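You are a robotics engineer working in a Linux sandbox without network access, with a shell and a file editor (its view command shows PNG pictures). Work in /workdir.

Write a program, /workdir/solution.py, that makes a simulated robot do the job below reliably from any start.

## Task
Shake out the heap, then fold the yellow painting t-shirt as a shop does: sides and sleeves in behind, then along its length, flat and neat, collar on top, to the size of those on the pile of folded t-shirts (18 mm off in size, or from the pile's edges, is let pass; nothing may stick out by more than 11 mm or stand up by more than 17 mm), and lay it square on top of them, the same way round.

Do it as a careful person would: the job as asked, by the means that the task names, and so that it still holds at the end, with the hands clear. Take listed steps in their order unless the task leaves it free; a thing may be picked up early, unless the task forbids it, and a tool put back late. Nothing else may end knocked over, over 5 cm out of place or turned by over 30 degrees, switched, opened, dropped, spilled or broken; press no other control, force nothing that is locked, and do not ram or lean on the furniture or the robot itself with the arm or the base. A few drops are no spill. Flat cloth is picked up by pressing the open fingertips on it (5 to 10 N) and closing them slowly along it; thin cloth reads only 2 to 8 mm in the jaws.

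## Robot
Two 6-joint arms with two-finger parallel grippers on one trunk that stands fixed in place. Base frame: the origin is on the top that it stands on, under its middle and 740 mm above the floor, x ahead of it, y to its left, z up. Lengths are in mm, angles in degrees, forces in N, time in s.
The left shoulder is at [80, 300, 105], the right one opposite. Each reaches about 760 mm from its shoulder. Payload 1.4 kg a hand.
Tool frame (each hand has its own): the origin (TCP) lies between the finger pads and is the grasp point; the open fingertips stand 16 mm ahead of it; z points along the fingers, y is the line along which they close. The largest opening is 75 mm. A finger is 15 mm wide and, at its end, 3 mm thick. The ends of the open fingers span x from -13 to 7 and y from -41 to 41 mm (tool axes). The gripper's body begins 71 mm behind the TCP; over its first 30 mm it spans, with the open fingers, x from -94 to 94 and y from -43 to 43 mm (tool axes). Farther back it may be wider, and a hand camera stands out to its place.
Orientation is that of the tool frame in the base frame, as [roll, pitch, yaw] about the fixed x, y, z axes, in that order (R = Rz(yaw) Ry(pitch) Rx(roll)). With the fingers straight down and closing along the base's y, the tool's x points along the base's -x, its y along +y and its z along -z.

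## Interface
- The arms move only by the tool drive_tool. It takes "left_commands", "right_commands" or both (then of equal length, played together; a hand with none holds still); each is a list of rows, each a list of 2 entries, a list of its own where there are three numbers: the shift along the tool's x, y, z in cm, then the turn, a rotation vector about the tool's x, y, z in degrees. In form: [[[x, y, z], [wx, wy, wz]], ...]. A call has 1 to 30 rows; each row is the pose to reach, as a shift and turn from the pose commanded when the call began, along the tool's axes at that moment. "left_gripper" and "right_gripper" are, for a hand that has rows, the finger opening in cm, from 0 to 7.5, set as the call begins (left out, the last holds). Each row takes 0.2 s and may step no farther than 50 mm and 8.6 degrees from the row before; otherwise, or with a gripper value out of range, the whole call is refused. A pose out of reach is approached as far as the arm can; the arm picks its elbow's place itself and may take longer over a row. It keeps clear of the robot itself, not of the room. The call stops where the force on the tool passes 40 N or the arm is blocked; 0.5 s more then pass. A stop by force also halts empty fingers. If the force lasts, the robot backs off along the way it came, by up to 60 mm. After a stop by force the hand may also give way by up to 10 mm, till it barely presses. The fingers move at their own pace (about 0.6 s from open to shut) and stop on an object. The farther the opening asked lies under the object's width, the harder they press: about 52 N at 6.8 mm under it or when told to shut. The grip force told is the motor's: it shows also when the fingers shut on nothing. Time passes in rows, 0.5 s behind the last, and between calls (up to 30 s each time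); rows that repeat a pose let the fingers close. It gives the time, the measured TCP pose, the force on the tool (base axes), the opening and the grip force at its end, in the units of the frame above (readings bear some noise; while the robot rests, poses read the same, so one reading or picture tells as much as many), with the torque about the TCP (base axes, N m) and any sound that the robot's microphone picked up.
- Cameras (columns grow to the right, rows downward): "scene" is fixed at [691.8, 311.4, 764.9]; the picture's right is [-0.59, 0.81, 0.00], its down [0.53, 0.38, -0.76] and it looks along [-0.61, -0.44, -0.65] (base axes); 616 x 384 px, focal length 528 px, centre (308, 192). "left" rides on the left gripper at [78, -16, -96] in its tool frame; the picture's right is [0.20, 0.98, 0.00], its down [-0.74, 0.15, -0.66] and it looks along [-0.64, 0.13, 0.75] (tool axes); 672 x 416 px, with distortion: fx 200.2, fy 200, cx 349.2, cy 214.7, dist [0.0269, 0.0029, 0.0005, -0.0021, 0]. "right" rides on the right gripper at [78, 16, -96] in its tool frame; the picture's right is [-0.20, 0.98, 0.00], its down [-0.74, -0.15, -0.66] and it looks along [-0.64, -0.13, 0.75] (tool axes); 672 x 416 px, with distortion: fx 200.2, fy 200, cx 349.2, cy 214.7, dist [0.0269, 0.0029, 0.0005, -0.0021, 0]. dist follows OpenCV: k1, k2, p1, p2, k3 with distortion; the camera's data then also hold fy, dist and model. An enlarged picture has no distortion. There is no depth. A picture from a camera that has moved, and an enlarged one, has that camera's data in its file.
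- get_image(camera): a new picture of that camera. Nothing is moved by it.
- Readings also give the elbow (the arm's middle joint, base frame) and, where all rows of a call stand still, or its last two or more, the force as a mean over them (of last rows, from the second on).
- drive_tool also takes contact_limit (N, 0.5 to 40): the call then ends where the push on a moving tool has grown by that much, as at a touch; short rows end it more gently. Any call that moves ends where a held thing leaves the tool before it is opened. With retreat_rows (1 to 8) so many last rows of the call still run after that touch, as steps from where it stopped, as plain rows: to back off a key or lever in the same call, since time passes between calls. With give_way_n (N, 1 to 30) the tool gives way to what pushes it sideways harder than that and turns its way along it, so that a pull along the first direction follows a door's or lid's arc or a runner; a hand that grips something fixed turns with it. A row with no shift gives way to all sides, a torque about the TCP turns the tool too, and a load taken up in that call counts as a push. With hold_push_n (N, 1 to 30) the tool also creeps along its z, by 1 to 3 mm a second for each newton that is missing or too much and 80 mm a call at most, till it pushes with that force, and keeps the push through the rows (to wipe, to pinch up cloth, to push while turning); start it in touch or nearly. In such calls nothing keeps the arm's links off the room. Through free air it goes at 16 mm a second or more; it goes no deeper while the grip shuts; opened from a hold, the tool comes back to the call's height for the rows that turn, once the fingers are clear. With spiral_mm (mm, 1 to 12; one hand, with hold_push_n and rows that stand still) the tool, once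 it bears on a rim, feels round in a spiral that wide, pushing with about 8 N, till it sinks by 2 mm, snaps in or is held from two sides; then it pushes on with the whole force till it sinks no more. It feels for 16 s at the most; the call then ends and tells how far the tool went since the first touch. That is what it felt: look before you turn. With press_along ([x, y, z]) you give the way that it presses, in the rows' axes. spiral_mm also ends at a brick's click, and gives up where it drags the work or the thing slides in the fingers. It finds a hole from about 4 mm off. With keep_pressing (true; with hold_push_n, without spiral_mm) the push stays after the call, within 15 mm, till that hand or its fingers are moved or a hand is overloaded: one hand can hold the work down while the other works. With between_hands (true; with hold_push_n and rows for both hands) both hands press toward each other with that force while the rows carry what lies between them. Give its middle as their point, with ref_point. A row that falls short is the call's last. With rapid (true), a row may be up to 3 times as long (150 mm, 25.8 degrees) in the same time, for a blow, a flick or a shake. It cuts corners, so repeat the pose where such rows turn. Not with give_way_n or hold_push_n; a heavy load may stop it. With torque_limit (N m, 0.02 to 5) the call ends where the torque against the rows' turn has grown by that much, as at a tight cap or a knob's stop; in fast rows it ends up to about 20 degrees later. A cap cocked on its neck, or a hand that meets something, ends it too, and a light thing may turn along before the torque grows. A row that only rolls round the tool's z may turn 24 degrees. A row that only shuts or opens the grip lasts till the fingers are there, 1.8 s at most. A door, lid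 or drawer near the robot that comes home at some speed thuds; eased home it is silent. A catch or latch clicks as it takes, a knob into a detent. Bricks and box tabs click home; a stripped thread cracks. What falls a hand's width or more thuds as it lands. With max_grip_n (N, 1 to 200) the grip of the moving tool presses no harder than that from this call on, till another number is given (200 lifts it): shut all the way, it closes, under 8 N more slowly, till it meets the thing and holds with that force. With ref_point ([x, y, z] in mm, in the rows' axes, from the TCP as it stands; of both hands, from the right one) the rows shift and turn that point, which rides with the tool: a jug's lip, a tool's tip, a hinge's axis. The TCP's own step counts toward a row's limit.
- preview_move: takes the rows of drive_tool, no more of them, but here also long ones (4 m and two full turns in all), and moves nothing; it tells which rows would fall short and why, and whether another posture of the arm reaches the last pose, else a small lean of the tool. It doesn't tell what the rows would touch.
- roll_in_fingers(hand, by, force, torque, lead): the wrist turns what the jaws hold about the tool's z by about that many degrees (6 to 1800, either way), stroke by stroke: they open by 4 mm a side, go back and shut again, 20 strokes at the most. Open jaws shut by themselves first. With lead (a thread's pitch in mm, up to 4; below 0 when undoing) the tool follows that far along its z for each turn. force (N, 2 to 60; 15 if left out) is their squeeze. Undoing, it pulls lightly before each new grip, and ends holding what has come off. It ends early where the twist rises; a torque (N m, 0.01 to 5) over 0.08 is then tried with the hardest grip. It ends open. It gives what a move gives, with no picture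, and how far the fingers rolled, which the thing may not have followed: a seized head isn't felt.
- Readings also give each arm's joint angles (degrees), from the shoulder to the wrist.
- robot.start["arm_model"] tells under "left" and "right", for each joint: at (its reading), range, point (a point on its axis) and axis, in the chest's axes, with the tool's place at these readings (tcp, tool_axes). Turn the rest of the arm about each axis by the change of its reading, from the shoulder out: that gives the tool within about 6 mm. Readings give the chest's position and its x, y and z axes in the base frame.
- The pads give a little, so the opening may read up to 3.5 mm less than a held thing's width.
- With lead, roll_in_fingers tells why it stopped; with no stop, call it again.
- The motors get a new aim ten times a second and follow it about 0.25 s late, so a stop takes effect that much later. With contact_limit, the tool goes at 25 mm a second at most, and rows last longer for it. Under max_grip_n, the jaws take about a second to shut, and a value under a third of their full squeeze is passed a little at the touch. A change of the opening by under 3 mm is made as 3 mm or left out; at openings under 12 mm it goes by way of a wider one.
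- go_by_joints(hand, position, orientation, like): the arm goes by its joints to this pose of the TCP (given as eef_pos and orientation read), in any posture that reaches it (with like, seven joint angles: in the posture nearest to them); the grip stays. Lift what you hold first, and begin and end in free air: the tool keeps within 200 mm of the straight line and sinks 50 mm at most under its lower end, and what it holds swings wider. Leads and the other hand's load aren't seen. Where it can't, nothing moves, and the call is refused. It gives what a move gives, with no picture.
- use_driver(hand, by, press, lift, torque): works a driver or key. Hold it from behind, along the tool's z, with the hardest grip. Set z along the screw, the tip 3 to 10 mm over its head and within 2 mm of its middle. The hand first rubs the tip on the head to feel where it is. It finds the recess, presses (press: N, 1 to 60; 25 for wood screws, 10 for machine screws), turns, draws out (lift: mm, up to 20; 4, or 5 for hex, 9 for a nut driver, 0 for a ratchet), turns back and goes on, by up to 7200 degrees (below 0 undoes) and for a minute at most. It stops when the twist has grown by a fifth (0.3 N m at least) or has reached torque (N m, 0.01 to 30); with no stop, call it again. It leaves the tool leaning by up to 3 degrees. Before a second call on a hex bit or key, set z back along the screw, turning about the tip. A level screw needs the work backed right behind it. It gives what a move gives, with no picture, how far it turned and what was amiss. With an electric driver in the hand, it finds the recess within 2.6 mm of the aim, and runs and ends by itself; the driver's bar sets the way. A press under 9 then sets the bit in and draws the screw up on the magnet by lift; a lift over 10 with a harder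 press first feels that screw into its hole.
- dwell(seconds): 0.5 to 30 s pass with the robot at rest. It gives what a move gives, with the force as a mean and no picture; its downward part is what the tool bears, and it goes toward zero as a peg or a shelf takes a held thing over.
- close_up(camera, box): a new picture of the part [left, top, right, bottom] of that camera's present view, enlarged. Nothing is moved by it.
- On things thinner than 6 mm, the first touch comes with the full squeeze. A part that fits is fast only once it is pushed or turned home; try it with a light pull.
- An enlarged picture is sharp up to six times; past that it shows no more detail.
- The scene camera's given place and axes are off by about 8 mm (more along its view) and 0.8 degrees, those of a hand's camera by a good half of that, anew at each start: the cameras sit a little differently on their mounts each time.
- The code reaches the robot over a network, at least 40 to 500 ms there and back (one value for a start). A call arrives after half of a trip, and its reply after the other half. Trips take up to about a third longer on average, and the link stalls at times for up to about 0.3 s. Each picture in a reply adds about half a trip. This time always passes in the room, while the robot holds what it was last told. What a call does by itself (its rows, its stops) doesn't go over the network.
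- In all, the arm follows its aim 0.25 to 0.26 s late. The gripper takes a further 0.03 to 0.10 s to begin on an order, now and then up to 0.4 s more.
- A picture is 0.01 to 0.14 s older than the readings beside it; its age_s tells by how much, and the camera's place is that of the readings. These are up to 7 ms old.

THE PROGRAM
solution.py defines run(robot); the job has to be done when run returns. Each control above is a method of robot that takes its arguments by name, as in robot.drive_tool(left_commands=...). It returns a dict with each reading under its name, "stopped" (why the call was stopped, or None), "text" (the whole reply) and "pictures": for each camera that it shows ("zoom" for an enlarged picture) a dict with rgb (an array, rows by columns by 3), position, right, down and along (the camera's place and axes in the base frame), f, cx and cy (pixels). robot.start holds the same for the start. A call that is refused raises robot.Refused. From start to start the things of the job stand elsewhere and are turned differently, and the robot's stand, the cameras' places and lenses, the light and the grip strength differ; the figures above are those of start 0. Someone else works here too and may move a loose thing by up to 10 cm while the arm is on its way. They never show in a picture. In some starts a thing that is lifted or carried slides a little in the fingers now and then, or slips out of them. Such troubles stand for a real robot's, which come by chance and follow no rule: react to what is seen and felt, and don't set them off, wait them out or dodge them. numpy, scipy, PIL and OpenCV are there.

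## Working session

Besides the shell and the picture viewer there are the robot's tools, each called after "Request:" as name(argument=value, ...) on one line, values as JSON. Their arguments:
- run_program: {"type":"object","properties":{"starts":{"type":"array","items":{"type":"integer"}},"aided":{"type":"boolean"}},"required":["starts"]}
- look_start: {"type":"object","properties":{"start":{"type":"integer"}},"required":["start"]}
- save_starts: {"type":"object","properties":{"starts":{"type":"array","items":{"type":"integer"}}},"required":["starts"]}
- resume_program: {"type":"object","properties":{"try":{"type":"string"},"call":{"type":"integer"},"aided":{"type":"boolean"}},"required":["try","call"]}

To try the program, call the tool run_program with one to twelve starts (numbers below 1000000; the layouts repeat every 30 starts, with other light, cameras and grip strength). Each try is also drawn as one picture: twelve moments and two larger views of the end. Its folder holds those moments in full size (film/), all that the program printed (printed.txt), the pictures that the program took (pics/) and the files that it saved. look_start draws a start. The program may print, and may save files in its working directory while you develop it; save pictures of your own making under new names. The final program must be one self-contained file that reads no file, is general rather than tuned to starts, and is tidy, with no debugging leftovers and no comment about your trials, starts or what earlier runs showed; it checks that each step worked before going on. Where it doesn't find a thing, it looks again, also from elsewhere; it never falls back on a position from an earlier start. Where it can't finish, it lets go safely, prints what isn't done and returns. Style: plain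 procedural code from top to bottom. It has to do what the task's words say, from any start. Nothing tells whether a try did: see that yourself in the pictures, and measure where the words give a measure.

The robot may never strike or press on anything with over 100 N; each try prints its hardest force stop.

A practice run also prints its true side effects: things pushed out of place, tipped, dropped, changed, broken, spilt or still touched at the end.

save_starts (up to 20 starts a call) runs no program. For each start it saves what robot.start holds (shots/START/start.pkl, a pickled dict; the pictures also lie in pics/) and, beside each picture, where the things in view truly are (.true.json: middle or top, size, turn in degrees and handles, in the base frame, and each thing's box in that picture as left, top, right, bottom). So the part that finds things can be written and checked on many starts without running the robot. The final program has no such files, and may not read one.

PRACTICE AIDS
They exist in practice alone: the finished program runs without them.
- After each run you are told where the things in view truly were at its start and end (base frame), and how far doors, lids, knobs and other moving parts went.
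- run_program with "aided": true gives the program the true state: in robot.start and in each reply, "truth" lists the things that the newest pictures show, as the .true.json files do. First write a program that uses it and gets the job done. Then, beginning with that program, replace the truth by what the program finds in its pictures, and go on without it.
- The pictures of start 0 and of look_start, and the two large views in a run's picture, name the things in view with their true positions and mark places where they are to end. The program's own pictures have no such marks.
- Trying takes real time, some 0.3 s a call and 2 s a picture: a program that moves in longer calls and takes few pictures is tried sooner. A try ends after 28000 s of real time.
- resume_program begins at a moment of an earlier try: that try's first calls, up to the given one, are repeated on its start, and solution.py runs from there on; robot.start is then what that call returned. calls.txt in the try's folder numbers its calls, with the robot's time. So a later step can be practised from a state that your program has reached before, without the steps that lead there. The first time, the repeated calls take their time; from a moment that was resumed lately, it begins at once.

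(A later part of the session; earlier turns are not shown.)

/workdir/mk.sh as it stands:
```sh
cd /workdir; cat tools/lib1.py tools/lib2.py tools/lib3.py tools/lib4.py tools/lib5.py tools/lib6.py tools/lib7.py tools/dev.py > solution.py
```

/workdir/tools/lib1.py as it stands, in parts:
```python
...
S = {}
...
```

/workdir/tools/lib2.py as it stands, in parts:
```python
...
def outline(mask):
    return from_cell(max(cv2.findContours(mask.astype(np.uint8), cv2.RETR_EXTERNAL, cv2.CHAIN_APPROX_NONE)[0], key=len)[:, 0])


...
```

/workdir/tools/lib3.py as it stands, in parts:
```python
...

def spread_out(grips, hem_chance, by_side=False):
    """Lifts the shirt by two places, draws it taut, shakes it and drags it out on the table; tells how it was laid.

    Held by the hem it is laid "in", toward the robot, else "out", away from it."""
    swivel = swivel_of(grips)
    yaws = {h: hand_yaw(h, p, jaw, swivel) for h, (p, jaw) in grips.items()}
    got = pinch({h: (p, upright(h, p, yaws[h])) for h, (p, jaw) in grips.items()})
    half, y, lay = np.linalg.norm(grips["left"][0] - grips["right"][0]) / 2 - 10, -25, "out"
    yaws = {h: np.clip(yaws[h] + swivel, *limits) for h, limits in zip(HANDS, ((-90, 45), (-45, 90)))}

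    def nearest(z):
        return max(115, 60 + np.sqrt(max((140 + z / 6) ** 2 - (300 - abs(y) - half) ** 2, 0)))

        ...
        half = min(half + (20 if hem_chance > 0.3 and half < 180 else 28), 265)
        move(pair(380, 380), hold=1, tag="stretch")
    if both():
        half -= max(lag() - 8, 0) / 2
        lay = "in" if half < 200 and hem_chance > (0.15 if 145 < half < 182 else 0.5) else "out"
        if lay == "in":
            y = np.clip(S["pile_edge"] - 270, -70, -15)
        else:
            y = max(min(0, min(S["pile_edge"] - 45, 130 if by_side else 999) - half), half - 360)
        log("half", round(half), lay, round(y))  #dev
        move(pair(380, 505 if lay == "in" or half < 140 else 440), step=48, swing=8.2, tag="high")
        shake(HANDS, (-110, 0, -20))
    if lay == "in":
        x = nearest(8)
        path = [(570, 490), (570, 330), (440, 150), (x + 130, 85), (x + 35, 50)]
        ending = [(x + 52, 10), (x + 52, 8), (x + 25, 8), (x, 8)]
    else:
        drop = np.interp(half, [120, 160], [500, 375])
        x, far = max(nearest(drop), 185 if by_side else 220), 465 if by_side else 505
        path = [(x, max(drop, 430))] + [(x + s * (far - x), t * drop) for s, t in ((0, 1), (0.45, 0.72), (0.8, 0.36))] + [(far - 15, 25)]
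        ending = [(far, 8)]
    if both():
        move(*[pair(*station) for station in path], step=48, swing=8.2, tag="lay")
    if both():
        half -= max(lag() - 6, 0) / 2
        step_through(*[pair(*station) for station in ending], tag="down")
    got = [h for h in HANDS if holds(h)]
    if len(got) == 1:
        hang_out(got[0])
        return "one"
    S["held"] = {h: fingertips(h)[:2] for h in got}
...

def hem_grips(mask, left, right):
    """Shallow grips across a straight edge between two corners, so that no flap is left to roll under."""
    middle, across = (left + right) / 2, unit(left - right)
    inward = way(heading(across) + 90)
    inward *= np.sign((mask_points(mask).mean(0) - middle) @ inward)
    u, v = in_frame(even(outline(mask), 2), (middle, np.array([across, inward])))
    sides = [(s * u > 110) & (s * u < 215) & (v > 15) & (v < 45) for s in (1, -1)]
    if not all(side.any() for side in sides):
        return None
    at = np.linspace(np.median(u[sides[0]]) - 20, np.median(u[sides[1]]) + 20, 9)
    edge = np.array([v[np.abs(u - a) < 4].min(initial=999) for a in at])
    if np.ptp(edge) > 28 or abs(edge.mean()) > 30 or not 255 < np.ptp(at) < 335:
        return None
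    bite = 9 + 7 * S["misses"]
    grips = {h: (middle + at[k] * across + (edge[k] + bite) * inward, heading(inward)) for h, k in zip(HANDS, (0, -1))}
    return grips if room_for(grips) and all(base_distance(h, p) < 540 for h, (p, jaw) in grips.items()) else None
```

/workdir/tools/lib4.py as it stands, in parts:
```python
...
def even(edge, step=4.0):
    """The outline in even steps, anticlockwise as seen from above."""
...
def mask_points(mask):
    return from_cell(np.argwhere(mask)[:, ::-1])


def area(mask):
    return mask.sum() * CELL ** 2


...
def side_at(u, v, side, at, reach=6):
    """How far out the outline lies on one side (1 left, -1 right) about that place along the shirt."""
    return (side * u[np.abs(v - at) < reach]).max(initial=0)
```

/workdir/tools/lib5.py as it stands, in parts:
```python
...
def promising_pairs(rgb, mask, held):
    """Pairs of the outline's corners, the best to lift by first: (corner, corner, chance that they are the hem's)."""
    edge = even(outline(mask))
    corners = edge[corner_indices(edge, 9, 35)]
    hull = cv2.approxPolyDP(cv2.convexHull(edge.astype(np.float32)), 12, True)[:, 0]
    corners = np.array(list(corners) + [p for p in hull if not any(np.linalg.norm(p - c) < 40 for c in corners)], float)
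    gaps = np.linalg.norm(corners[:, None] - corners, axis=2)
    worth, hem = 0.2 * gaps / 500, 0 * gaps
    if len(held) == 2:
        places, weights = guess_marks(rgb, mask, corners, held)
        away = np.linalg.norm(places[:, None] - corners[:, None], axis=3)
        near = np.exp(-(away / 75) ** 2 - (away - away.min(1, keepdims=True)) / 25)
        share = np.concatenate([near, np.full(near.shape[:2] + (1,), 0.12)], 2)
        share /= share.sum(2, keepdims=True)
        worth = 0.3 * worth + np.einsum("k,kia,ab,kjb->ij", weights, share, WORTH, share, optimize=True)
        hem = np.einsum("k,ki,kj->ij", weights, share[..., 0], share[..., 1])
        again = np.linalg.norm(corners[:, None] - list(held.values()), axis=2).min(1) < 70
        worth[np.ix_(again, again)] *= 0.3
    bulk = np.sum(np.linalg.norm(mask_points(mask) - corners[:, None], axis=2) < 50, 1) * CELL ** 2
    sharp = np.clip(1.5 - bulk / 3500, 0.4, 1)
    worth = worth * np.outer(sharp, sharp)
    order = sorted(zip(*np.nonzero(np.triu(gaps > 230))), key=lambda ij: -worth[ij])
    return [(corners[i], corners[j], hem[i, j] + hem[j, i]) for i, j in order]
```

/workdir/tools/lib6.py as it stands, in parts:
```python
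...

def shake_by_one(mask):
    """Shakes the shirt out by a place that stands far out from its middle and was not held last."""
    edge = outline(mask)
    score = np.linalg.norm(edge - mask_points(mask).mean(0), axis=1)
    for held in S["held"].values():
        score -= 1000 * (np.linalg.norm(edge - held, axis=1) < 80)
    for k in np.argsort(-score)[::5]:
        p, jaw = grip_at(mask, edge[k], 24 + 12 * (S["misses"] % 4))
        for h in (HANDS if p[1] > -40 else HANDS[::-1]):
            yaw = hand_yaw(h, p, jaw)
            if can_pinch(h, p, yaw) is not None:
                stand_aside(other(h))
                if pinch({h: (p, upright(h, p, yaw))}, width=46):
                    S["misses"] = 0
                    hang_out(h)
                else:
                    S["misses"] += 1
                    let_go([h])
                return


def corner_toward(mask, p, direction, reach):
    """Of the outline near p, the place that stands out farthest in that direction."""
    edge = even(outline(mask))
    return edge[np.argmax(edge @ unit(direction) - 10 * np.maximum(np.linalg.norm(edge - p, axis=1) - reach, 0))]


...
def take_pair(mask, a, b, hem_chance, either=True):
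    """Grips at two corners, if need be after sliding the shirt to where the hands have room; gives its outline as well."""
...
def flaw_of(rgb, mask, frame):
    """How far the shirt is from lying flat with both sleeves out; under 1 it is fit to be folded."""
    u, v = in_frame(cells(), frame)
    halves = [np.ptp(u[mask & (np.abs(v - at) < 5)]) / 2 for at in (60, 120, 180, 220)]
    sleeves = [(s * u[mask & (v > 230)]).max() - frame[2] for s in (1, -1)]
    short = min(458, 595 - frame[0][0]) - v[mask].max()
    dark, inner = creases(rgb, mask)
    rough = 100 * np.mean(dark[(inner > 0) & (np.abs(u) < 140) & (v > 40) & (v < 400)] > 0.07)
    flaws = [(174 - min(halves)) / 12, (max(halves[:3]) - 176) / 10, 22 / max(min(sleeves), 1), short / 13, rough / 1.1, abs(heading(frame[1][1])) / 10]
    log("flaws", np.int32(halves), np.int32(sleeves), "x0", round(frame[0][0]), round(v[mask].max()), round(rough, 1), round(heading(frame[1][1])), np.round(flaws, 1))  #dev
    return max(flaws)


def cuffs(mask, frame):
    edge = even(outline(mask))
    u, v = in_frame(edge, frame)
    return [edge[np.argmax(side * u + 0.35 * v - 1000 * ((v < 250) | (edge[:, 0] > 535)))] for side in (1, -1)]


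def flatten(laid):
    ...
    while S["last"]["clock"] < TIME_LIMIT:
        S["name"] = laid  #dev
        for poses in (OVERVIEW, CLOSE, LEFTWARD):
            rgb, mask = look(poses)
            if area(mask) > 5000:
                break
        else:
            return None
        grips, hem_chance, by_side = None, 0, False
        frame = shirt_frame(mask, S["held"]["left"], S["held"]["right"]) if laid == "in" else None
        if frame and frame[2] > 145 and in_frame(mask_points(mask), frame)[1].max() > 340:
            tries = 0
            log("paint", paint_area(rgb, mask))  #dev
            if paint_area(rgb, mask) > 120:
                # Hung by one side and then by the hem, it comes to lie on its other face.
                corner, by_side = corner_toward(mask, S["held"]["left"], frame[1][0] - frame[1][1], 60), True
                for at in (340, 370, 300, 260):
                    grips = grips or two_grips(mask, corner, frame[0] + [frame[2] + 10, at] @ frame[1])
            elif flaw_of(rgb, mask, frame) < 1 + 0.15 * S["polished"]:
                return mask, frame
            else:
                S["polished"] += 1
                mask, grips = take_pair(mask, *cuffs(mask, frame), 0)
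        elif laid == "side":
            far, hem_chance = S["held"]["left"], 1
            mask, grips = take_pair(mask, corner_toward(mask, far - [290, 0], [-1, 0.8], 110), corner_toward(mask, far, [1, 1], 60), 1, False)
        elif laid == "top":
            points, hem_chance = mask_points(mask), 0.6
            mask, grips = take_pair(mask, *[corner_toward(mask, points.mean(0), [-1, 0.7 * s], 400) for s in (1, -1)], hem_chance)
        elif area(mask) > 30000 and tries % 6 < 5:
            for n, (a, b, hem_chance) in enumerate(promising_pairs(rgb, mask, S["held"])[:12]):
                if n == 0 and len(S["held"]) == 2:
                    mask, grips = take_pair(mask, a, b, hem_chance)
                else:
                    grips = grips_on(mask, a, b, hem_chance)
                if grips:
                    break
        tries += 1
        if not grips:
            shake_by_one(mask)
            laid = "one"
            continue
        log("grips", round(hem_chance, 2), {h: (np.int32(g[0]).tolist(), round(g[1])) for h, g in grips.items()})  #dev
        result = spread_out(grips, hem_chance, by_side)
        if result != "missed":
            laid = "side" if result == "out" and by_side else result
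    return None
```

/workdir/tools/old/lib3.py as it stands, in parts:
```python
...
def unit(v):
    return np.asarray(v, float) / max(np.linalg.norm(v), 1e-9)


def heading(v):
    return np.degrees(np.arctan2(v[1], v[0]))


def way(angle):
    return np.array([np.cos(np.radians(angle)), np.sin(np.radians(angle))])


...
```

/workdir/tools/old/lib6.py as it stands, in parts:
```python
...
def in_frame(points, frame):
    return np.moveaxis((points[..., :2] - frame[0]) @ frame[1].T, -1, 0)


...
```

```bash
cd /workdir; python3 - <<'E'
def sub(p,pairs):
    s=open(p).read()
    for a,b in pairs:
        assert s.count(a)==1,(p,a,s.count(a))
        s=s.replace(a,b)
    open(p,'w').write(s)
sub('tools/lib3.py',[
('def spread_out(grips, hem_chance, by_side=False):','def spread_out(grips, hem_chance, by="corners"):'),
('''    Held by the hem it is laid "in", toward the robot, else "out", away from it."""''','''    Held by the hem it is laid "in", toward the robot, else "out", away from it. Held by its top it is laid
    gently, so that the hem doesn't roll under."""'''),
('130 if by_side else 999','105 if by == "side" else 999'),
('''        drop = np.interp(half, [120, 160], [500, 375])
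        x, far = max(nearest(drop), 185 if by_side else 220), 465 if by_side else 505
        path = [(x, max(drop, 430))] + [(x + s * (far - x), t * drop) for s, t in ((0, 1), (0.45, 0.72), (0.8, 0.36))] + [(far - 15, 25)]
        ending = [(far, 8)]
''','''        drop = np.interp(half, [120, 160], [500, 375])
        x = max(nearest(drop), 220)
        gently = [(x, max(drop, 430))] + [(x + s * (500 - x), t * drop) for s, t in ((0, 1), (0.45, 0.72), (0.8, 0.36))]
        path = (gently if by == "top" else [(220, 420), (220, 330), (350, 150)]) + [(485, 22)]
        ending = [(502, 8)]
'''),
('''def hem_grips(mask, left, right):
    """Shallow grips across a straight edge between two corners, so that no flap is left to roll under."""
    middle, across = (left + right) / 2, unit(left - right)
    inward = way(heading(across) + 90)
    inward *= np.sign((mask_points(mask).mean(0) - middle) @ inward)
    u, v = in_frame(even(outline(mask), 2), (middle, np.array([across, inward])))
''','''def seen_from_edge(mask, left, right):
    """The frame of the line between two corners, its second axis pointing into the shirt, and the outline in that frame."""
    middle, across = (left + right) / 2, unit(left - right)
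    inward = way(heading(across) + 90)
    inward *= np.sign((mask_points(mask).mean(0) - middle) @ inward)
    return (middle, across, inward), in_frame(even(outline(mask), 2), (middle, np.array([across, inward])))


def like_hem(mask, a, b):
    """Tells whether the outline between two corners is straight, square at its ends and as wide as the hem."""
    u, v = seen_from_edge(mask, a, b)[1]
    edge = np.array([v[np.abs(u - at) < 4].min(initial=999) for at in np.linspace(-140, 140, 9)])
    sides = np.array([[side_at(u, v, s, at, 4) for s in (1, -1)] for at in (30, 50, 70)])
    return max(np.ptp(edge), abs(edge.mean()), np.ptp(sides, axis=0).max()) < 16.5 and np.all(np.abs(sides.sum(1) - 335) < 31)


def hem_grips(mask, left, right):
    """Shallow grips across a straight edge between two corners, so that no flap is left to roll under."""
    (middle, across, inward), (u, v) = seen_from_edge(mask, left, right)
'''),
])
sub('tools/lib5.py',[
('''    worth = worth * np.outer(sharp, sharp)
''','''    worth = worth * np.outer(sharp, sharp)
    for i, j in zip(*np.nonzero(np.triu(np.abs(gaps - 330) < 50))):
        if like_hem(mask, corners[i], corners[j]):
            worth[i, j] += 0.6
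            hem[i, j] += 0.55
'''),
])
sub('tools/lib6.py',[
('595 - frame[0][0]','572 - frame[0][0]'),
('grips, hem_chance, by_side = None, 0, False','grips, hem_chance, by = None, 0, "corners"'),
('corner, by_side = corner_toward(mask, S["held"]["left"], frame[1][0] - frame[1][1], 60), True','corner, by = corner_toward(mask, S["held"]["left"], frame[1][0] - frame[1][1], 60), "side"'),
('''                mask, grips = take_pair(mask, *cuffs(mask, frame), 0)
''','''                (mask, grips), by = take_pair(mask, *cuffs(mask, frame), 0), "top"
'''),
('''        elif laid == "top":
            points, hem_chance = mask_points(mask), 0.6
            mask, grips = take_pair(mask, *[corner_toward(mask, points.mean(0), [-1, 0.7 * s], 400) for s in (1, -1)], hem_chance)
        elif area(mask) > 30000 and tries % 6 < 5:
            for n, (a, b, hem_chance) in enumerate(promising_pairs(rgb, mask, S["held"])[:12]):
''','''        elif laid == "top":
            points, hem_chance = mask_points(mask), 0.6
            mask, grips = take_pair(mask, *[corner_toward(mask, points.mean(0), [-1, 0.7 * s], 400) for s in (1, -1)], hem_chance)
        elif area(mask) > 30000:
            for n, (a, b, hem_chance) in enumerate(promising_pairs(rgb, mask, S["held"])[:12]):
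                if n == 0 and tries > (9 if hem_chance > 0.3 else 6):
                    break
'''),
('''            shake_by_one(mask)
            laid = "one"
''','''            shake_by_one(mask)
            laid, tries = "one", 0
'''),
('spread_out(grips, hem_chance, by_side)','spread_out(grips, hem_chance, by)'),
('laid = "side" if result == "out" and by_side else result','laid = by if result == "out" else result'),
])
E
sed -n 95,150p tools/lib6.py
```

```text
def flatten(laid):
    """Shakes the shirt out until it lies flat on its front, its hem toward the robot; gives its outline and frame."""
    tries = 0
    while S["last"]["clock"] < TIME_LIMIT:
        S["name"] = laid  #dev
        for poses in (OVERVIEW, CLOSE, LEFTWARD):
            rgb, mask = look(poses)
            if area(mask) > 5000:
                break
        else:
            return None
        grips, hem_chance, by = None, 0, "corners"
        frame = shirt_frame(mask, S["held"]["left"], S["held"]["right"]) if laid == "in" else None
        if frame and frame[2] > 145 and in_frame(mask_points(mask), frame)[1].max() > 340:
            tries = 0
            log("paint", paint_area(rgb, mask))  #dev
            if paint_area(rgb, mask) > 120:
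                # Hung by one side and then by the hem, it comes to lie on its other face.
                corner, by = corner_toward(mask, S["held"]["left"], frame[1][0] - frame[1][1], 60), "side"
                for at in (340, 370, 300, 260):
                    grips = grips or two_grips(mask, corner, frame[0] + [frame[2] + 10, at] @ frame[1])
            elif flaw_of(rgb, mask, frame) < 1 + 0.15 * S["polished"]:
                return mask, frame
            else:
                S["polished"] += 1
                (mask, grips), by = take_pair(mask, *cuffs(mask, frame), 0), "top"
        elif laid == "side":
            far, hem_chance = S["held"]["left"], 1
            mask, grips = take_pair(mask, corner_toward(mask, far - [290, 0], [-1, 0.8], 110), corner_toward(mask, far, [1, 1], 60), 1, False)
        elif laid == "top":
            points, hem_chance = mask_points(mask), 0.6
            mask, grips = take_pair(mask, *[corner_toward(mask, points.mean(0), [-1, 0.7 * s], 400) for s in (1, -1)], hem_chance)
        elif area(mask) > 30000:
            for n, (a, b, hem_chance) in enumerate(promising_pairs(rgb, mask, S["held"])[:12]):
                if n == 0 and tries > (9 if hem_chance > 0.3 else 6):
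                    break
                if n == 0 and len(S["held"]) == 2:
                    mask, grips = take_pair(mask, a, b, hem_chance)
                else:
                    grips = grips_on(mask, a, b, hem_chance)
                if grips:
                    break
        tries += 1
        if not grips:
            shake_by_one(mask)
            laid, tries = "one", 0
            continue
        log("grips", round(hem_chance, 2), {h: (np.int32(g[0]).tolist(), round(g[1])) for h, g in grips.items()})  #dev
        result = spread_out(grips, hem_chance, by)
        if result != "missed":
            laid = by if result == "out" else result
    return None
```

```bash
cd /workdir; grep -B3 -A4 "STOP" runs/023_start3[678]/log.txt | cut -c17-230; echo; grep -A14 "VIEW 5 in" runs/023_start36/log.txt | cut -c1-200;  grep -A12 "VIEW 13 in" runs/023_start37/log.txt | cut -c1-200; grep -h NOTE runs/023_start*/log.txt | cut -c1-120 | sort | uniq -c | sort -rn | head
```

```text
/log.txt-shut t=109.8/1267 | l [174 132  20] e[-6 10 -5]/3 tilt5 F[ 3  2 18] o2.6 g54 | r [455 152  25] e[ -3  -9 -13]/3 tilt33 F[-5 -3  8] o6.0 g9 c126 
/log.txt-lift t=110.9/1280 | l [171 139  76] e[-3  3  0]/1 tilt3 F[ 0  2 -3] o2.6 g54 | r [449 141  71] e[2 2 2]/1 tilt34 F[-6 -5 -1] o6.0 g7 c127 
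/log.txt-up t=114.8/1329 | l [371 114 391] e[-1  2  0]/1 tilt50 F[-3  1 -4] o2.6 g53 | r [ 369 -170  390] e[0 6 1]/0 tilt47 F[2 2 4] o5.6 g5 c206 
/log.txt:stretch t=116.4/1354 | l [370 139 392] e[-1  5 -1]/1 tilt51 F[ 0 -2  0] o2.6 g53 | r [ 371 -196  391] e[-2  4  0]/0 tilt47 F[0 0 1] o0.0 g42 c245 STOP stopped in row 2 (right hand): the held thing left the
/log.txt-     NOTE stopped in row 2 (right hand): the held thing left the tool; the commanded pose is now the measured one
/log.txt-aside t=117.9/1369 | r [ 380 -449  326] e[ 2 -1  0]/0 tilt45 F[-2  0 -4] o75.0 g0 c433 
/log.txt-up t=120.9/1412 | l [ 314 -175  501] e[ 0 -1  7]/1 tilt94 F[-2  6 -7] o2.4 g53 c152 
/log.txt-shake t=123.2/1439 | l [ 313 -176  504] e[1 1 3]/1 tilt94 F[-2  2 -3] o2.4 g53 c150 

/log.txt-press t=135.8/1526 | l [313 175  19] e[ 0 -1 -4]/0 tilt2 F[ 2 -1 10] o35.8 g0 | r [ 352 -284   19] e[ 0  1 -4]/0 tilt2 F[ 3  0 16] o35.8 g0 c363 
/log.txt-shut t=137.1/1542 | l [313 172  19] e[-1  2 -4]/1 tilt3 F[ 1  0 10] o2.8 g54 | r [ 349 -281   19] e[ 3 -2 -4]/1 tilt3 F[ 0  2 12] o1.6 g54 c361 
/log.txt-lift t=138.1/1557 | l [312 175  77] e[ 0  0 -1]/1 tilt3 F[ 1  0 -3] o2.8 g54 | r [ 352 -281   75] e[ 0 -2  1]/0 tilt2 F[ 0  0 -2] o1.6 g54 c363 
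/log.txt:up t=141.1/1600 | l [367 201 386] e[ 2 -2  4]/1 tilt49 F[ 0 -1  0] o2.8 g54 | r [ 368 -246  390] e[ 0 -1  0]/0 tilt50 F[1 0 2] o0.0 g41 c381 STOP stopped in row 8 (right hand): the held thing left the tool
/log.txt-     NOTE stopped in row 8 (right hand): the held thing left the tool; the commanded pose is now the measured one
/log.txt-aside t=142.5/1616 | r [ 381 -452  328] e[ 1  2 -2]/0 tilt45 F[0 0 3] o74.6 g0 c456 
/log.txt-up t=145.9/1657 | l [ 314 -173  504] e[ 0 -3  3]/1 tilt94 F[-2  4 -5] o2.8 g54 c154 
/log.txt-shake t=148.2/1684 | l [ 313 -175  507] e[ 1 -1  1]/0 tilt95 F[-1  4 -4] o2.8 g54 c153 

/log.txt-shut t=378.7/4084 | l [174  96  20] e[-2  5 -5]/2 tilt4 F[ 0  0 13] o2.5 g14 | r [480 135  25] e[ -4  -8 -12]/2 tilt33 F[-3 -2  8] o1.7 g17 c111 
/log.txt-lift t=380.0/4113 | l [173 102  76] e[-1 -1  0]/1 tilt3 F[ 0  0 -2] o2.3 g14 | r [471 128  74] e[ 4 -1  0]/1 tilt35 F[-2 -1 -2] o1.4 g17 c108 
/log.txt-up t=384.1/4222 | l [367 127 388] e[3 0 3]/0 tilt51 F[-2  0 -6] o2.3 g13 | r [ 368 -169  390] e[ 1 -4  2]/1 tilt47 F[-2 -2 -4] o1.6 g16 c212 
/log.txt:stretch t=385.7/4247 | l [367 149 389] e[2 5 1]/1 tilt50 F[ 1 -1  2] o2.3 g14 | r [ 369 -194  393] e[ 0 -7 -1]/1 tilt47 F[1 1 2] o0.0 g0 c248 STOP stopped in row 2 (right hand): the held thing left the too
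/log.txt-     NOTE stopped in row 2 (right hand): the held thing left the tool; the commanded pose is now the measured one
/log.txt-aside t=387.5/4265 | r [ 384 -450  325] e[-1  0  1]/0 tilt45 F[-3  1 -5] o75.0 g0 c441 
/log.txt-up t=390.8/4298 | l [ 314 -173  501] e[-1 -2  6]/1 tilt93 F[-2  4 -5] o2.2 g13 c152 
/log.txt-shake t=393.2/4317 | l [ 311 -175  501] e[ 2 -1  7]/0 tilt94 F[-2  3 -5] o2.3 g13 c150 

/log.txt-shut t=71.0/938 | l [401 122  18] e[-6  3 -3]/2 tilt2 F[ 2 -1  6] o2.1 g9 | r [ 506 -206   20] e[ 2  0 -5]/0 tilt1 F[2 0 8] o5.7 g11 c195 
/log.txt-lift t=72.0/953 | l [397 124  75] e[-2  1  1]/1 tilt3 F[ 0  0 -2] o1.8 g6 | r [ 506 -206   75] e[ 0 -1  0]/0 tilt5 F[8 2 1] o5.5 g9 c195 
/log.txt-up t=74.3/989 | l [367 147 388] e[2 0 2]/1 tilt45 F[ 1 -1  2] o1.6 g5 | r [ 367 -196  388] e[1 1 2]/0 tilt50 F[-2  1 -4] o5.5 g9 c261 
/log.txt:stretch t=75.8/1013 | l [368 173 390] e[0 1 0]/0 tilt47 F[-1  0 -1] o0.8 g0 | r [ 365 -222  386] e[3 0 4]/1 tilt49 F[-1  0  0] o5.5 g10 c302 STOP stopped in row 2 (left hand): the held thing left the tool;
/log.txt-     NOTE stopped in row 2 (left hand): the held thing left the tool; the commanded pose is now the measured one
/log.txt-aside t=77.4/1028 | l [381 450 327] e[ 1  1 -1]/0 tilt45 F[2 2 3] o74.9 g0 c490 
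/log.txt-up t=80.5/1066 | r [310  56 508] e[1 1 2]/1 tilt84 F[-1 -2 -6] o5.2 g9 c261 
/log.txt-shake t=82.7/1102 | r [314  55 506] e[-3  2  4]/1 tilt84 F[ 0 -2 -6] o5.5 g9 c263 

VIEW 5 in area 0.87 t 99.4
   T [[156, 147, 2], [142, -187, 6], [502, -270, 12], [536, 189, 7]] [573, -35, -45] 0.87 26.0
paint 748.0
grips 0 {'left': ([168, 141], -45), 'right': ([457, 149], 139)}
over t=102.7/1177 | l [169 142  92] e[-1  0 -1]/0 tilt2 F[ 0 -2  1] o36.0 g0 | r [449 145  89] e[ 2 -3 -1]/0 tilt35 F[6 6 1] o35.8 g0 c123 
press t=104.2/1188 | l [167 141  19] e[ 1  1 -4]/1 tilt2 F[ 1  4 20] o35.8 g0 | r [455 149  26] e[ -3  -6 -13]/3 tilt33 F[ 1  2 11] o35.8 g0 c126 
shut t=109.8/1267 | l [174 132  20] e[-6 10 -5]/3 tilt5 F[ 3  2 18] o2.6 g54 | r [455 152  25] e[ -3  -9 -13]/3 tilt33 F[-5 -3  8] o6.0 g9 c126 
lift t=110.9/1280 | l [171 139  76] e[-3  3  0]/1 tilt3 F[ 0  2 -3] o2.6 g54 | r [449 141  71] e[2 2 2]/1 tilt34 F[-6 -5 -1] o6.0 g7 c127 
up t=114.8/1329 | l [371 114 391] e[-1  2  0]/1 tilt50 F[-3  1 -4] o2.6 g53 | r [ 369 -170  390] e[0 6 1]/0 tilt47 F[2 2 4] o5.6 g5 c206 
stretch t=116.4/1354 | l [370 139 392] e[-1  5 -1]/1 tilt51 F[ 0 -2  0] o2.6 g53 | r [ 371 -196  391] e[-2  4  0]/0 tilt47 F[0 0 1] o0.0 g42 c245 STOP stopped in row 2 (right hand): the held thing lef
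     NOTE stopped in row 2 (right hand): the held thing left the tool; the commanded pose is now the measured one
aside t=117.9/1369 | r [ 380 -449  326] e[ 2 -1  0]/0 tilt45 F[-2  0 -4] o75.0 g0 c433 
up t=120.9/1412 | l [ 314 -175  501] e[ 0 -1  7]/1 tilt94 F[-2  6 -7] o2.4 g53 c152 
shake t=123.2/1439 | l [ 313 -176  504] e[1 1 3]/1 tilt94 F[-2  2 -3] o2.4 g53 c150 
lay t=127.0/1490 | l [321 162  27] e[-1 -2 -1]/0 tilt3 F[-1 -1  2] o2.4 g54 c433 
VIEW 13 in area 0.84 t 367.0
   T [[159, 123, 2], [172, -216, 2], [553, -235, 9], [557, 186, 1]] [565, -30, -82] 0.84 26.0
paint 232.0
grips 0 {'left': ([172, 100], -35), 'right': ([481, 132], 136)}
over t=371.2/4008 | l [175 102  95] e[-2 -1 -4]/0 tilt3 F[ 1 -1  1] o36.0 g0 | r [477 122  91] e[-3  5 -3]/0 tilt37 F[-7 -7 -2] o36.0 g0 c110 
press t=372.9/4020 | l [173 100  20] e[-1  0 -5]/0 tilt3 F[ 1  2 15] o35.9 g0 | r [480 133  26] e[ -5  -6 -13]/2 tilt33 F[-5 -6  6] o35.9 g0 c112 
shut t=378.7/4084 | l [174  96  20] e[-2  5 -5]/2 tilt4 F[ 0  0 13] o2.5 g14 | r [480 135  25] e[ -4  -8 -12]/2 tilt33 F[-3 -2  8] o1.7 g17 c111 
lift t=380.0/4113 | l [173 102  76] e[-1 -1  0]/1 tilt3 F[ 0  0 -2] o2.3 g14 | r [471 128  74] e[ 4 -1  0]/1 tilt35 F[-2 -1 -2] o1.4 g17 c108 
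up t=384.1/4222 | l [367 127 388] e[3 0 3]/0 tilt51 F[-2  0 -6] o2.3 g13 | r [ 368 -169  390] e[ 1 -4  2]/1 tilt47 F[-2 -2 -4] o1.6 g16 c212 
stretch t=385.7/4247 | l [367 149 389] e[2 5 1]/1 tilt50 F[ 1 -1  2] o2.3 g14 | r [ 369 -194  393] e[ 0 -7 -1]/1 tilt47 F[1 1 2] o0.0 g0 c248 STOP stopped in row 2 (right hand): the held thing left th
     NOTE stopped in row 2 (right hand): the held thing left the tool; the commanded pose is now the measured one
aside t=387.5/4265 | r [ 384 -450  325] e[-1  0  1]/0 tilt45 F[-3  1 -5] o75.0 g0 c441 
up t=390.8/4298 | l [ 314 -173  501] e[-1 -2  6]/1 tilt93 F[-2  4 -5] o2.2 g13 c152 
      3      NOTE left hand out of reach, approached as far as the arm can: row 1 (row 1: the arm can't take that pose from this
      2      NOTE stopped in row 2 (right hand): the held thing left the tool; the commanded pose is now the measured one
      1      NOTE stopped in row 8 (right hand): the held thing left the tool; the commanded pose is now the measured one
      1      NOTE stopped in row 2 (left hand): the held thing left the tool; the commanded pose is now the measured one
      1      NOTE right hand out of reach, approached as far as the arm can: row 1 (row 1: the arm can't take that pose from thi
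      1      NOTE left hand out of reach, approached as far as the arm can: row 10 (row 10: the arm would meet the other arm; sh
```

```bash
cd /workdir; grep -A16 "VIEW 4 out" runs/023_start38/log.txt | cut -c1-200; grep -A10 "VIEW 7 out" runs/023_start38/log.txt | cut -c1-200; grep -A10 "VIEW 10 out" runs/023_start38/log.txt | cut -c1-200;  grep -A18 "VIEW 4 out" runs/023_start42/log.txt | cut -c1-200; grep -h "^shut" runs/023_start*/log.txt | grep -o " o[0-9.]* " | sort | uniq -c | sort -k2 | awk '{printf "%s:%s ",$2,$1}'
```

```text
VIEW 4 out area 0.32 t 60.5
   T [[394, -7, 11], [517, -243, 8], [344, -101, 1], [474, 134, 28]] [399, 147, 2] 0.36 53.0
grips 0.0 {'left': ([394, 125], -20), 'right': ([508, -206], 119)}
over t=64.1/832 | l [394 126  91] e[ 1 -1  0]/0 tilt3 F[0 0 1] o35.6 g0 | r [ 506 -207   91] e[-1  0 -1]/0 tilt7 F[0 0 1] o35.6 g0 c197 
press t=65.4/845 | l [397 125  19] e[-2  0 -4]/0 tilt3 F[0 0 8] o35.6 g0 | r [ 507 -206   20] e[ 1  0 -5]/0 tilt1 F[-1 -1  7] o35.6 g0 c197 
shut t=71.0/938 | l [401 122  18] e[-6  3 -3]/2 tilt2 F[ 2 -1  6] o2.1 g9 | r [ 506 -206   20] e[ 2  0 -5]/0 tilt1 F[2 0 8] o5.7 g11 c195 
lift t=72.0/953 | l [397 124  75] e[-2  1  1]/1 tilt3 F[ 0  0 -2] o1.8 g6 | r [ 506 -206   75] e[ 0 -1  0]/0 tilt5 F[8 2 1] o5.5 g9 c195 
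up t=74.3/989 | l [367 147 388] e[2 0 2]/1 tilt45 F[ 1 -1  2] o1.6 g5 | r [ 367 -196  388] e[1 1 2]/0 tilt50 F[-2  1 -4] o5.5 g9 c261 
stretch t=75.8/1013 | l [368 173 390] e[0 1 0]/0 tilt47 F[-1  0 -1] o0.8 g0 | r [ 365 -222  386] e[3 0 4]/1 tilt49 F[-1  0  0] o5.5 g10 c302 STOP stopped in row 2 (left hand): the held thing left the 
     NOTE stopped in row 2 (left hand): the held thing left the tool; the commanded pose is now the measured one
aside t=77.4/1028 | l [381 450 327] e[ 1  1 -1]/0 tilt45 F[2 2 3] o74.9 g0 c490 
up t=80.5/1066 | r [310  56 508] e[1 1 2]/1 tilt84 F[-1 -2 -6] o5.2 g9 c261 
shake t=82.7/1102 | r [314  55 506] e[-3  2  4]/1 tilt84 F[ 0 -2 -6] o5.5 g9 c263 
lay t=86.3/1155 | r [ 324 -277   26] e[-4 -3  0]/1 tilt2 F[1 0 2] o5.2 g9 c506 
open t=87.2/1169 | r [ 323 -277   26] e[-3 -3  0]/1 tilt2 F[0 0 1] o36.1 g0 c506 
off t=88.2/1180 | r [ 326 -275   96] e[-3 -2  0]/0 tilt2 F[-3  0 -1] o36.4 g0 c506 
look t=90.6/1184 | l [338 158 426] e[-2  1  1]/0 tilt57 F[0 0 0] o74.9 g0 | r [ 351 -161  394] e[-2 -1  0]/1 tilt50 F[-2  0 -2] o74.9 g0 c254 
VIEW 7 out area 0.41 t 148.1
   T [[366, 184, 2], [297, -159, 5], [486, -259, 10], [481, 239, 15]] [418, -5, 6] 0.47 41.0
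aside t=150.3/1892 | r [ 382 -447  327] e[ 0 -3 -1]/0 tilt45 F[-3  2 -5] o74.9 g0 c445 
over t=153.1/1894 | l [528 159  91] e[0 0 0]/0 tilt11 F[-6  2 -1] o46.0 g0 c467 
press t=154.6/1910 | l [529 159  23] e[ 1 -1 -8]/0 tilt4 F[-6  2 11] o46.0 g0 c467 
shut t=156.1/1940 | l [529 160  22] e[ 1 -2 -8]/0 tilt4 F[ 2 -2 12] o6.5 g42 c467 
up t=159.9/2010 | l [ 315 -174  500] e[-1 -2  6]/1 tilt93 F[-2  5 -6] o6.2 g40 c151 
shake t=162.0/2049 | l [ 315 -172  501] e[-1 -4  5]/1 tilt93 F[-3  4 -6] o6.2 g40 c153 
lay t=165.9/2113 | l [321 158  28] e[-1  2 -2]/0 tilt3 F[-3  1  1] o5.7 g37 c426 
open t=166.9/2129 | l [320 159  28] e[ 0  1 -2]/0 tilt3 F[ 1 -1  1] o35.6 g0 c427 
off t=167.8/2140 | l [320 158  97] e[0 1 1]/0 tilt4 F[-2  2 -1] o35.6 g0 c423 
VIEW 10 out area 0.30 t 217.6
   T [[390, -25, 12], [504, -280, 2], [380, -95, 1], [489, 265, 17]] [546, 125, 2] 0.35 40.0
grips 0.0 {'left': ([504, 243], 26), 'right': ([411, -81], 32)}
over t=221.0/2661 | l [502 242  94] e[ 1  2 -3]/0 tilt4 F[-8  2 -3] o35.9 g0 | r [412 -81  92] e[ 0 -1 -1]/0 tilt1 F[1 0 1] o35.9 g0 c173 
press t=222.3/2671 | l [506 244  19] e[-1 -1 -4]/0 tilt3 F[ 8 -2  4] o35.9 g0 | r [412 -81  18] e[-1  0 -3]/1 tilt1 F[4 2 4] o35.9 g0 c182 
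shut t=223.9/2698 | l [506 246  18] e[-1 -2 -4]/0 tilt3 F[-3 -1  3] o3.6 g57 | r [415 -78  18] e[-4 -3 -4]/1 tilt1 F[-1  0  2] o0.0 g43 c181 
lift t=224.9/2711 | l [505 244  75] e[-1 -1  1]/0 tilt2 F[ 4 -1  0] o3.6 g57 | r [410 -81  78] e[ 1 -1 -3]/0 tilt2 F[-2  0 -2] o0.0 g44 c178 
aside t=226.8/2738 | r [ 384 -450  326] e[-2  0  0]/0 tilt45 F[ 1 -1  4] o74.9 g0 c497 
up t=230.6/2792 | l [ 315 -173  500] e[-1 -2  6]/1 tilt93 F[ 2 -3  4] o3.4 g57 c153 
shake t=232.8/2828 | l [ 316 -171  504] e[-2 -4  2]/1 tilt94 F[-2  4 -6] o3.4 g57 c155 
lay t=236.5/2887 | l [321 160  24] e[-1  0  2]/0 tilt3 F[ 3 -2  2] o3.4 g56 c429 
VIEW 4 out area 0.45 t 76.3
   T [[316, -175, 2], [374, 148, 12], [474, 177, 5], [502, -318, 17]] [407, -78, 14] 0.47 34.0
shift [ 508. -282.] [  0. -65.]
aside t=80.4/1015 | l [381 449 324] e[1 1 2]/0 tilt45 F[2 2 2] o75.0 g0 c441 
over t=82.6/1017 | r [ 511 -284   95] e[-3  2 -1]/0 tilt3 F[-4  1 -1] o23.6 g0 c518 
press t=84.2/1027 | r [ 507 -282   20] e[ 1  0 -2]/0 tilt3 F[ 3 -1  5] o23.6 g0 c517 
slide t=86.0/1047 | r [ 507 -345   20] e[ 1 -2 -2]/1 tilt3 F[4 1 2] o23.6 g0 c527 
off t=87.4/1059 | r [ 508 -346   96] e[ 0 -1  0]/0 tilt3 F[ 4 -1  1] o23.6 g0 c527 
look t=89.8/1062 | l [334 159 428] e[ 1  0 -1]/0 tilt56 F[ 0  0 -1] o75.0 g0 | r [ 350 -162  391] e[-1  0  3]/0 tilt50 F[-2  0 -3] o75.0 g0 c254 
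VIEW 5 out area 0.49 t 89.8
   T [[306, -200, 2], [393, 116, 12], [497, 140, 7], [497, -377, 9]] [412, -118, 6] 0.5 33.0
grips 0.22 {'left': ([322, -203], 28), 'right': ([514, -349], 125)}
over t=93.6/1069 | l [ 328 -186  106] e[ -9 -10 -17]/6 tilt30 F[ 2 -3  1] o36.0 g0 | r [ 511 -343   99] e[ 2 -6 -8]/4 tilt6 F[-8  1 -2] o36.0 g0 c61 
     NOTE left hand out of reach, approached as far as the arm can: row 10 (row 10: the arm would meet the other arm; short by 21.0 mm and 6.0 degrees) right hand out of reach, approached as far as th
open t=94.6/1070 c61 
off t=95.9/1072 | l [ 327 -184  169] e[0 0 5]/0 tilt38 F[ 3 -2  0] o36.0 g0 | r [ 508 -344  167] e[0 1 0]/0 tilt16 F[3 0 1] o36.0 g0 c60 
look t=98.7/1075 | l [340 158 421] e[-4  1  5]/1 tilt56 F[ 0 -1 -1] o75.0 g0 | r [ 349 -162  392] e[0 1 2]/1 tilt50 F[ 1 -1  2] o75.0 g0 c253 
VIEW 6 dropped area 0.49 t 98.7
   T [[306, -200, 2], [393, 116, 12], [497, 140, 7], [497, -377, 9]] [412, -118, 6] 0.5 33.0
o0.0:2 o1.1:1 o1.4:1 o1.6:5 o1.7:2 o1.8:8 o2.0:8 o2.1:8 o2.2:11 o2.3:20 o2.4:4 o2.5:15 o2.6:12 o2.7:10 o2.8:8 o2.9:24 o3.0:4 o3.1:15 o3.2:5 o3.4:13 o3.5:6 o3.6:14 o3.8:5 o3.9:13 o4.0:7 o4.1:3 o4.2:8 o4.3:8 o4.4:2 o4.5:4 o4.6:1 o4.7:7 o4.8:1 o4.9:1 o5.0:1 o5.1:2 o5.2:4 o5.3:1 o5.5:2 o5.7:3 o6.0:2 o6.1:1 o6.2:6 o6.4:2 o6.5:1 o6.7:1 o6.8:2 o7.0:3 o7.2:2 o7.3:2 o7.4:2 o7.5:2 o7.6:3 o7.9:2 o8.0:3 o8.1:2 o8.3:1 o8.4:1 
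```

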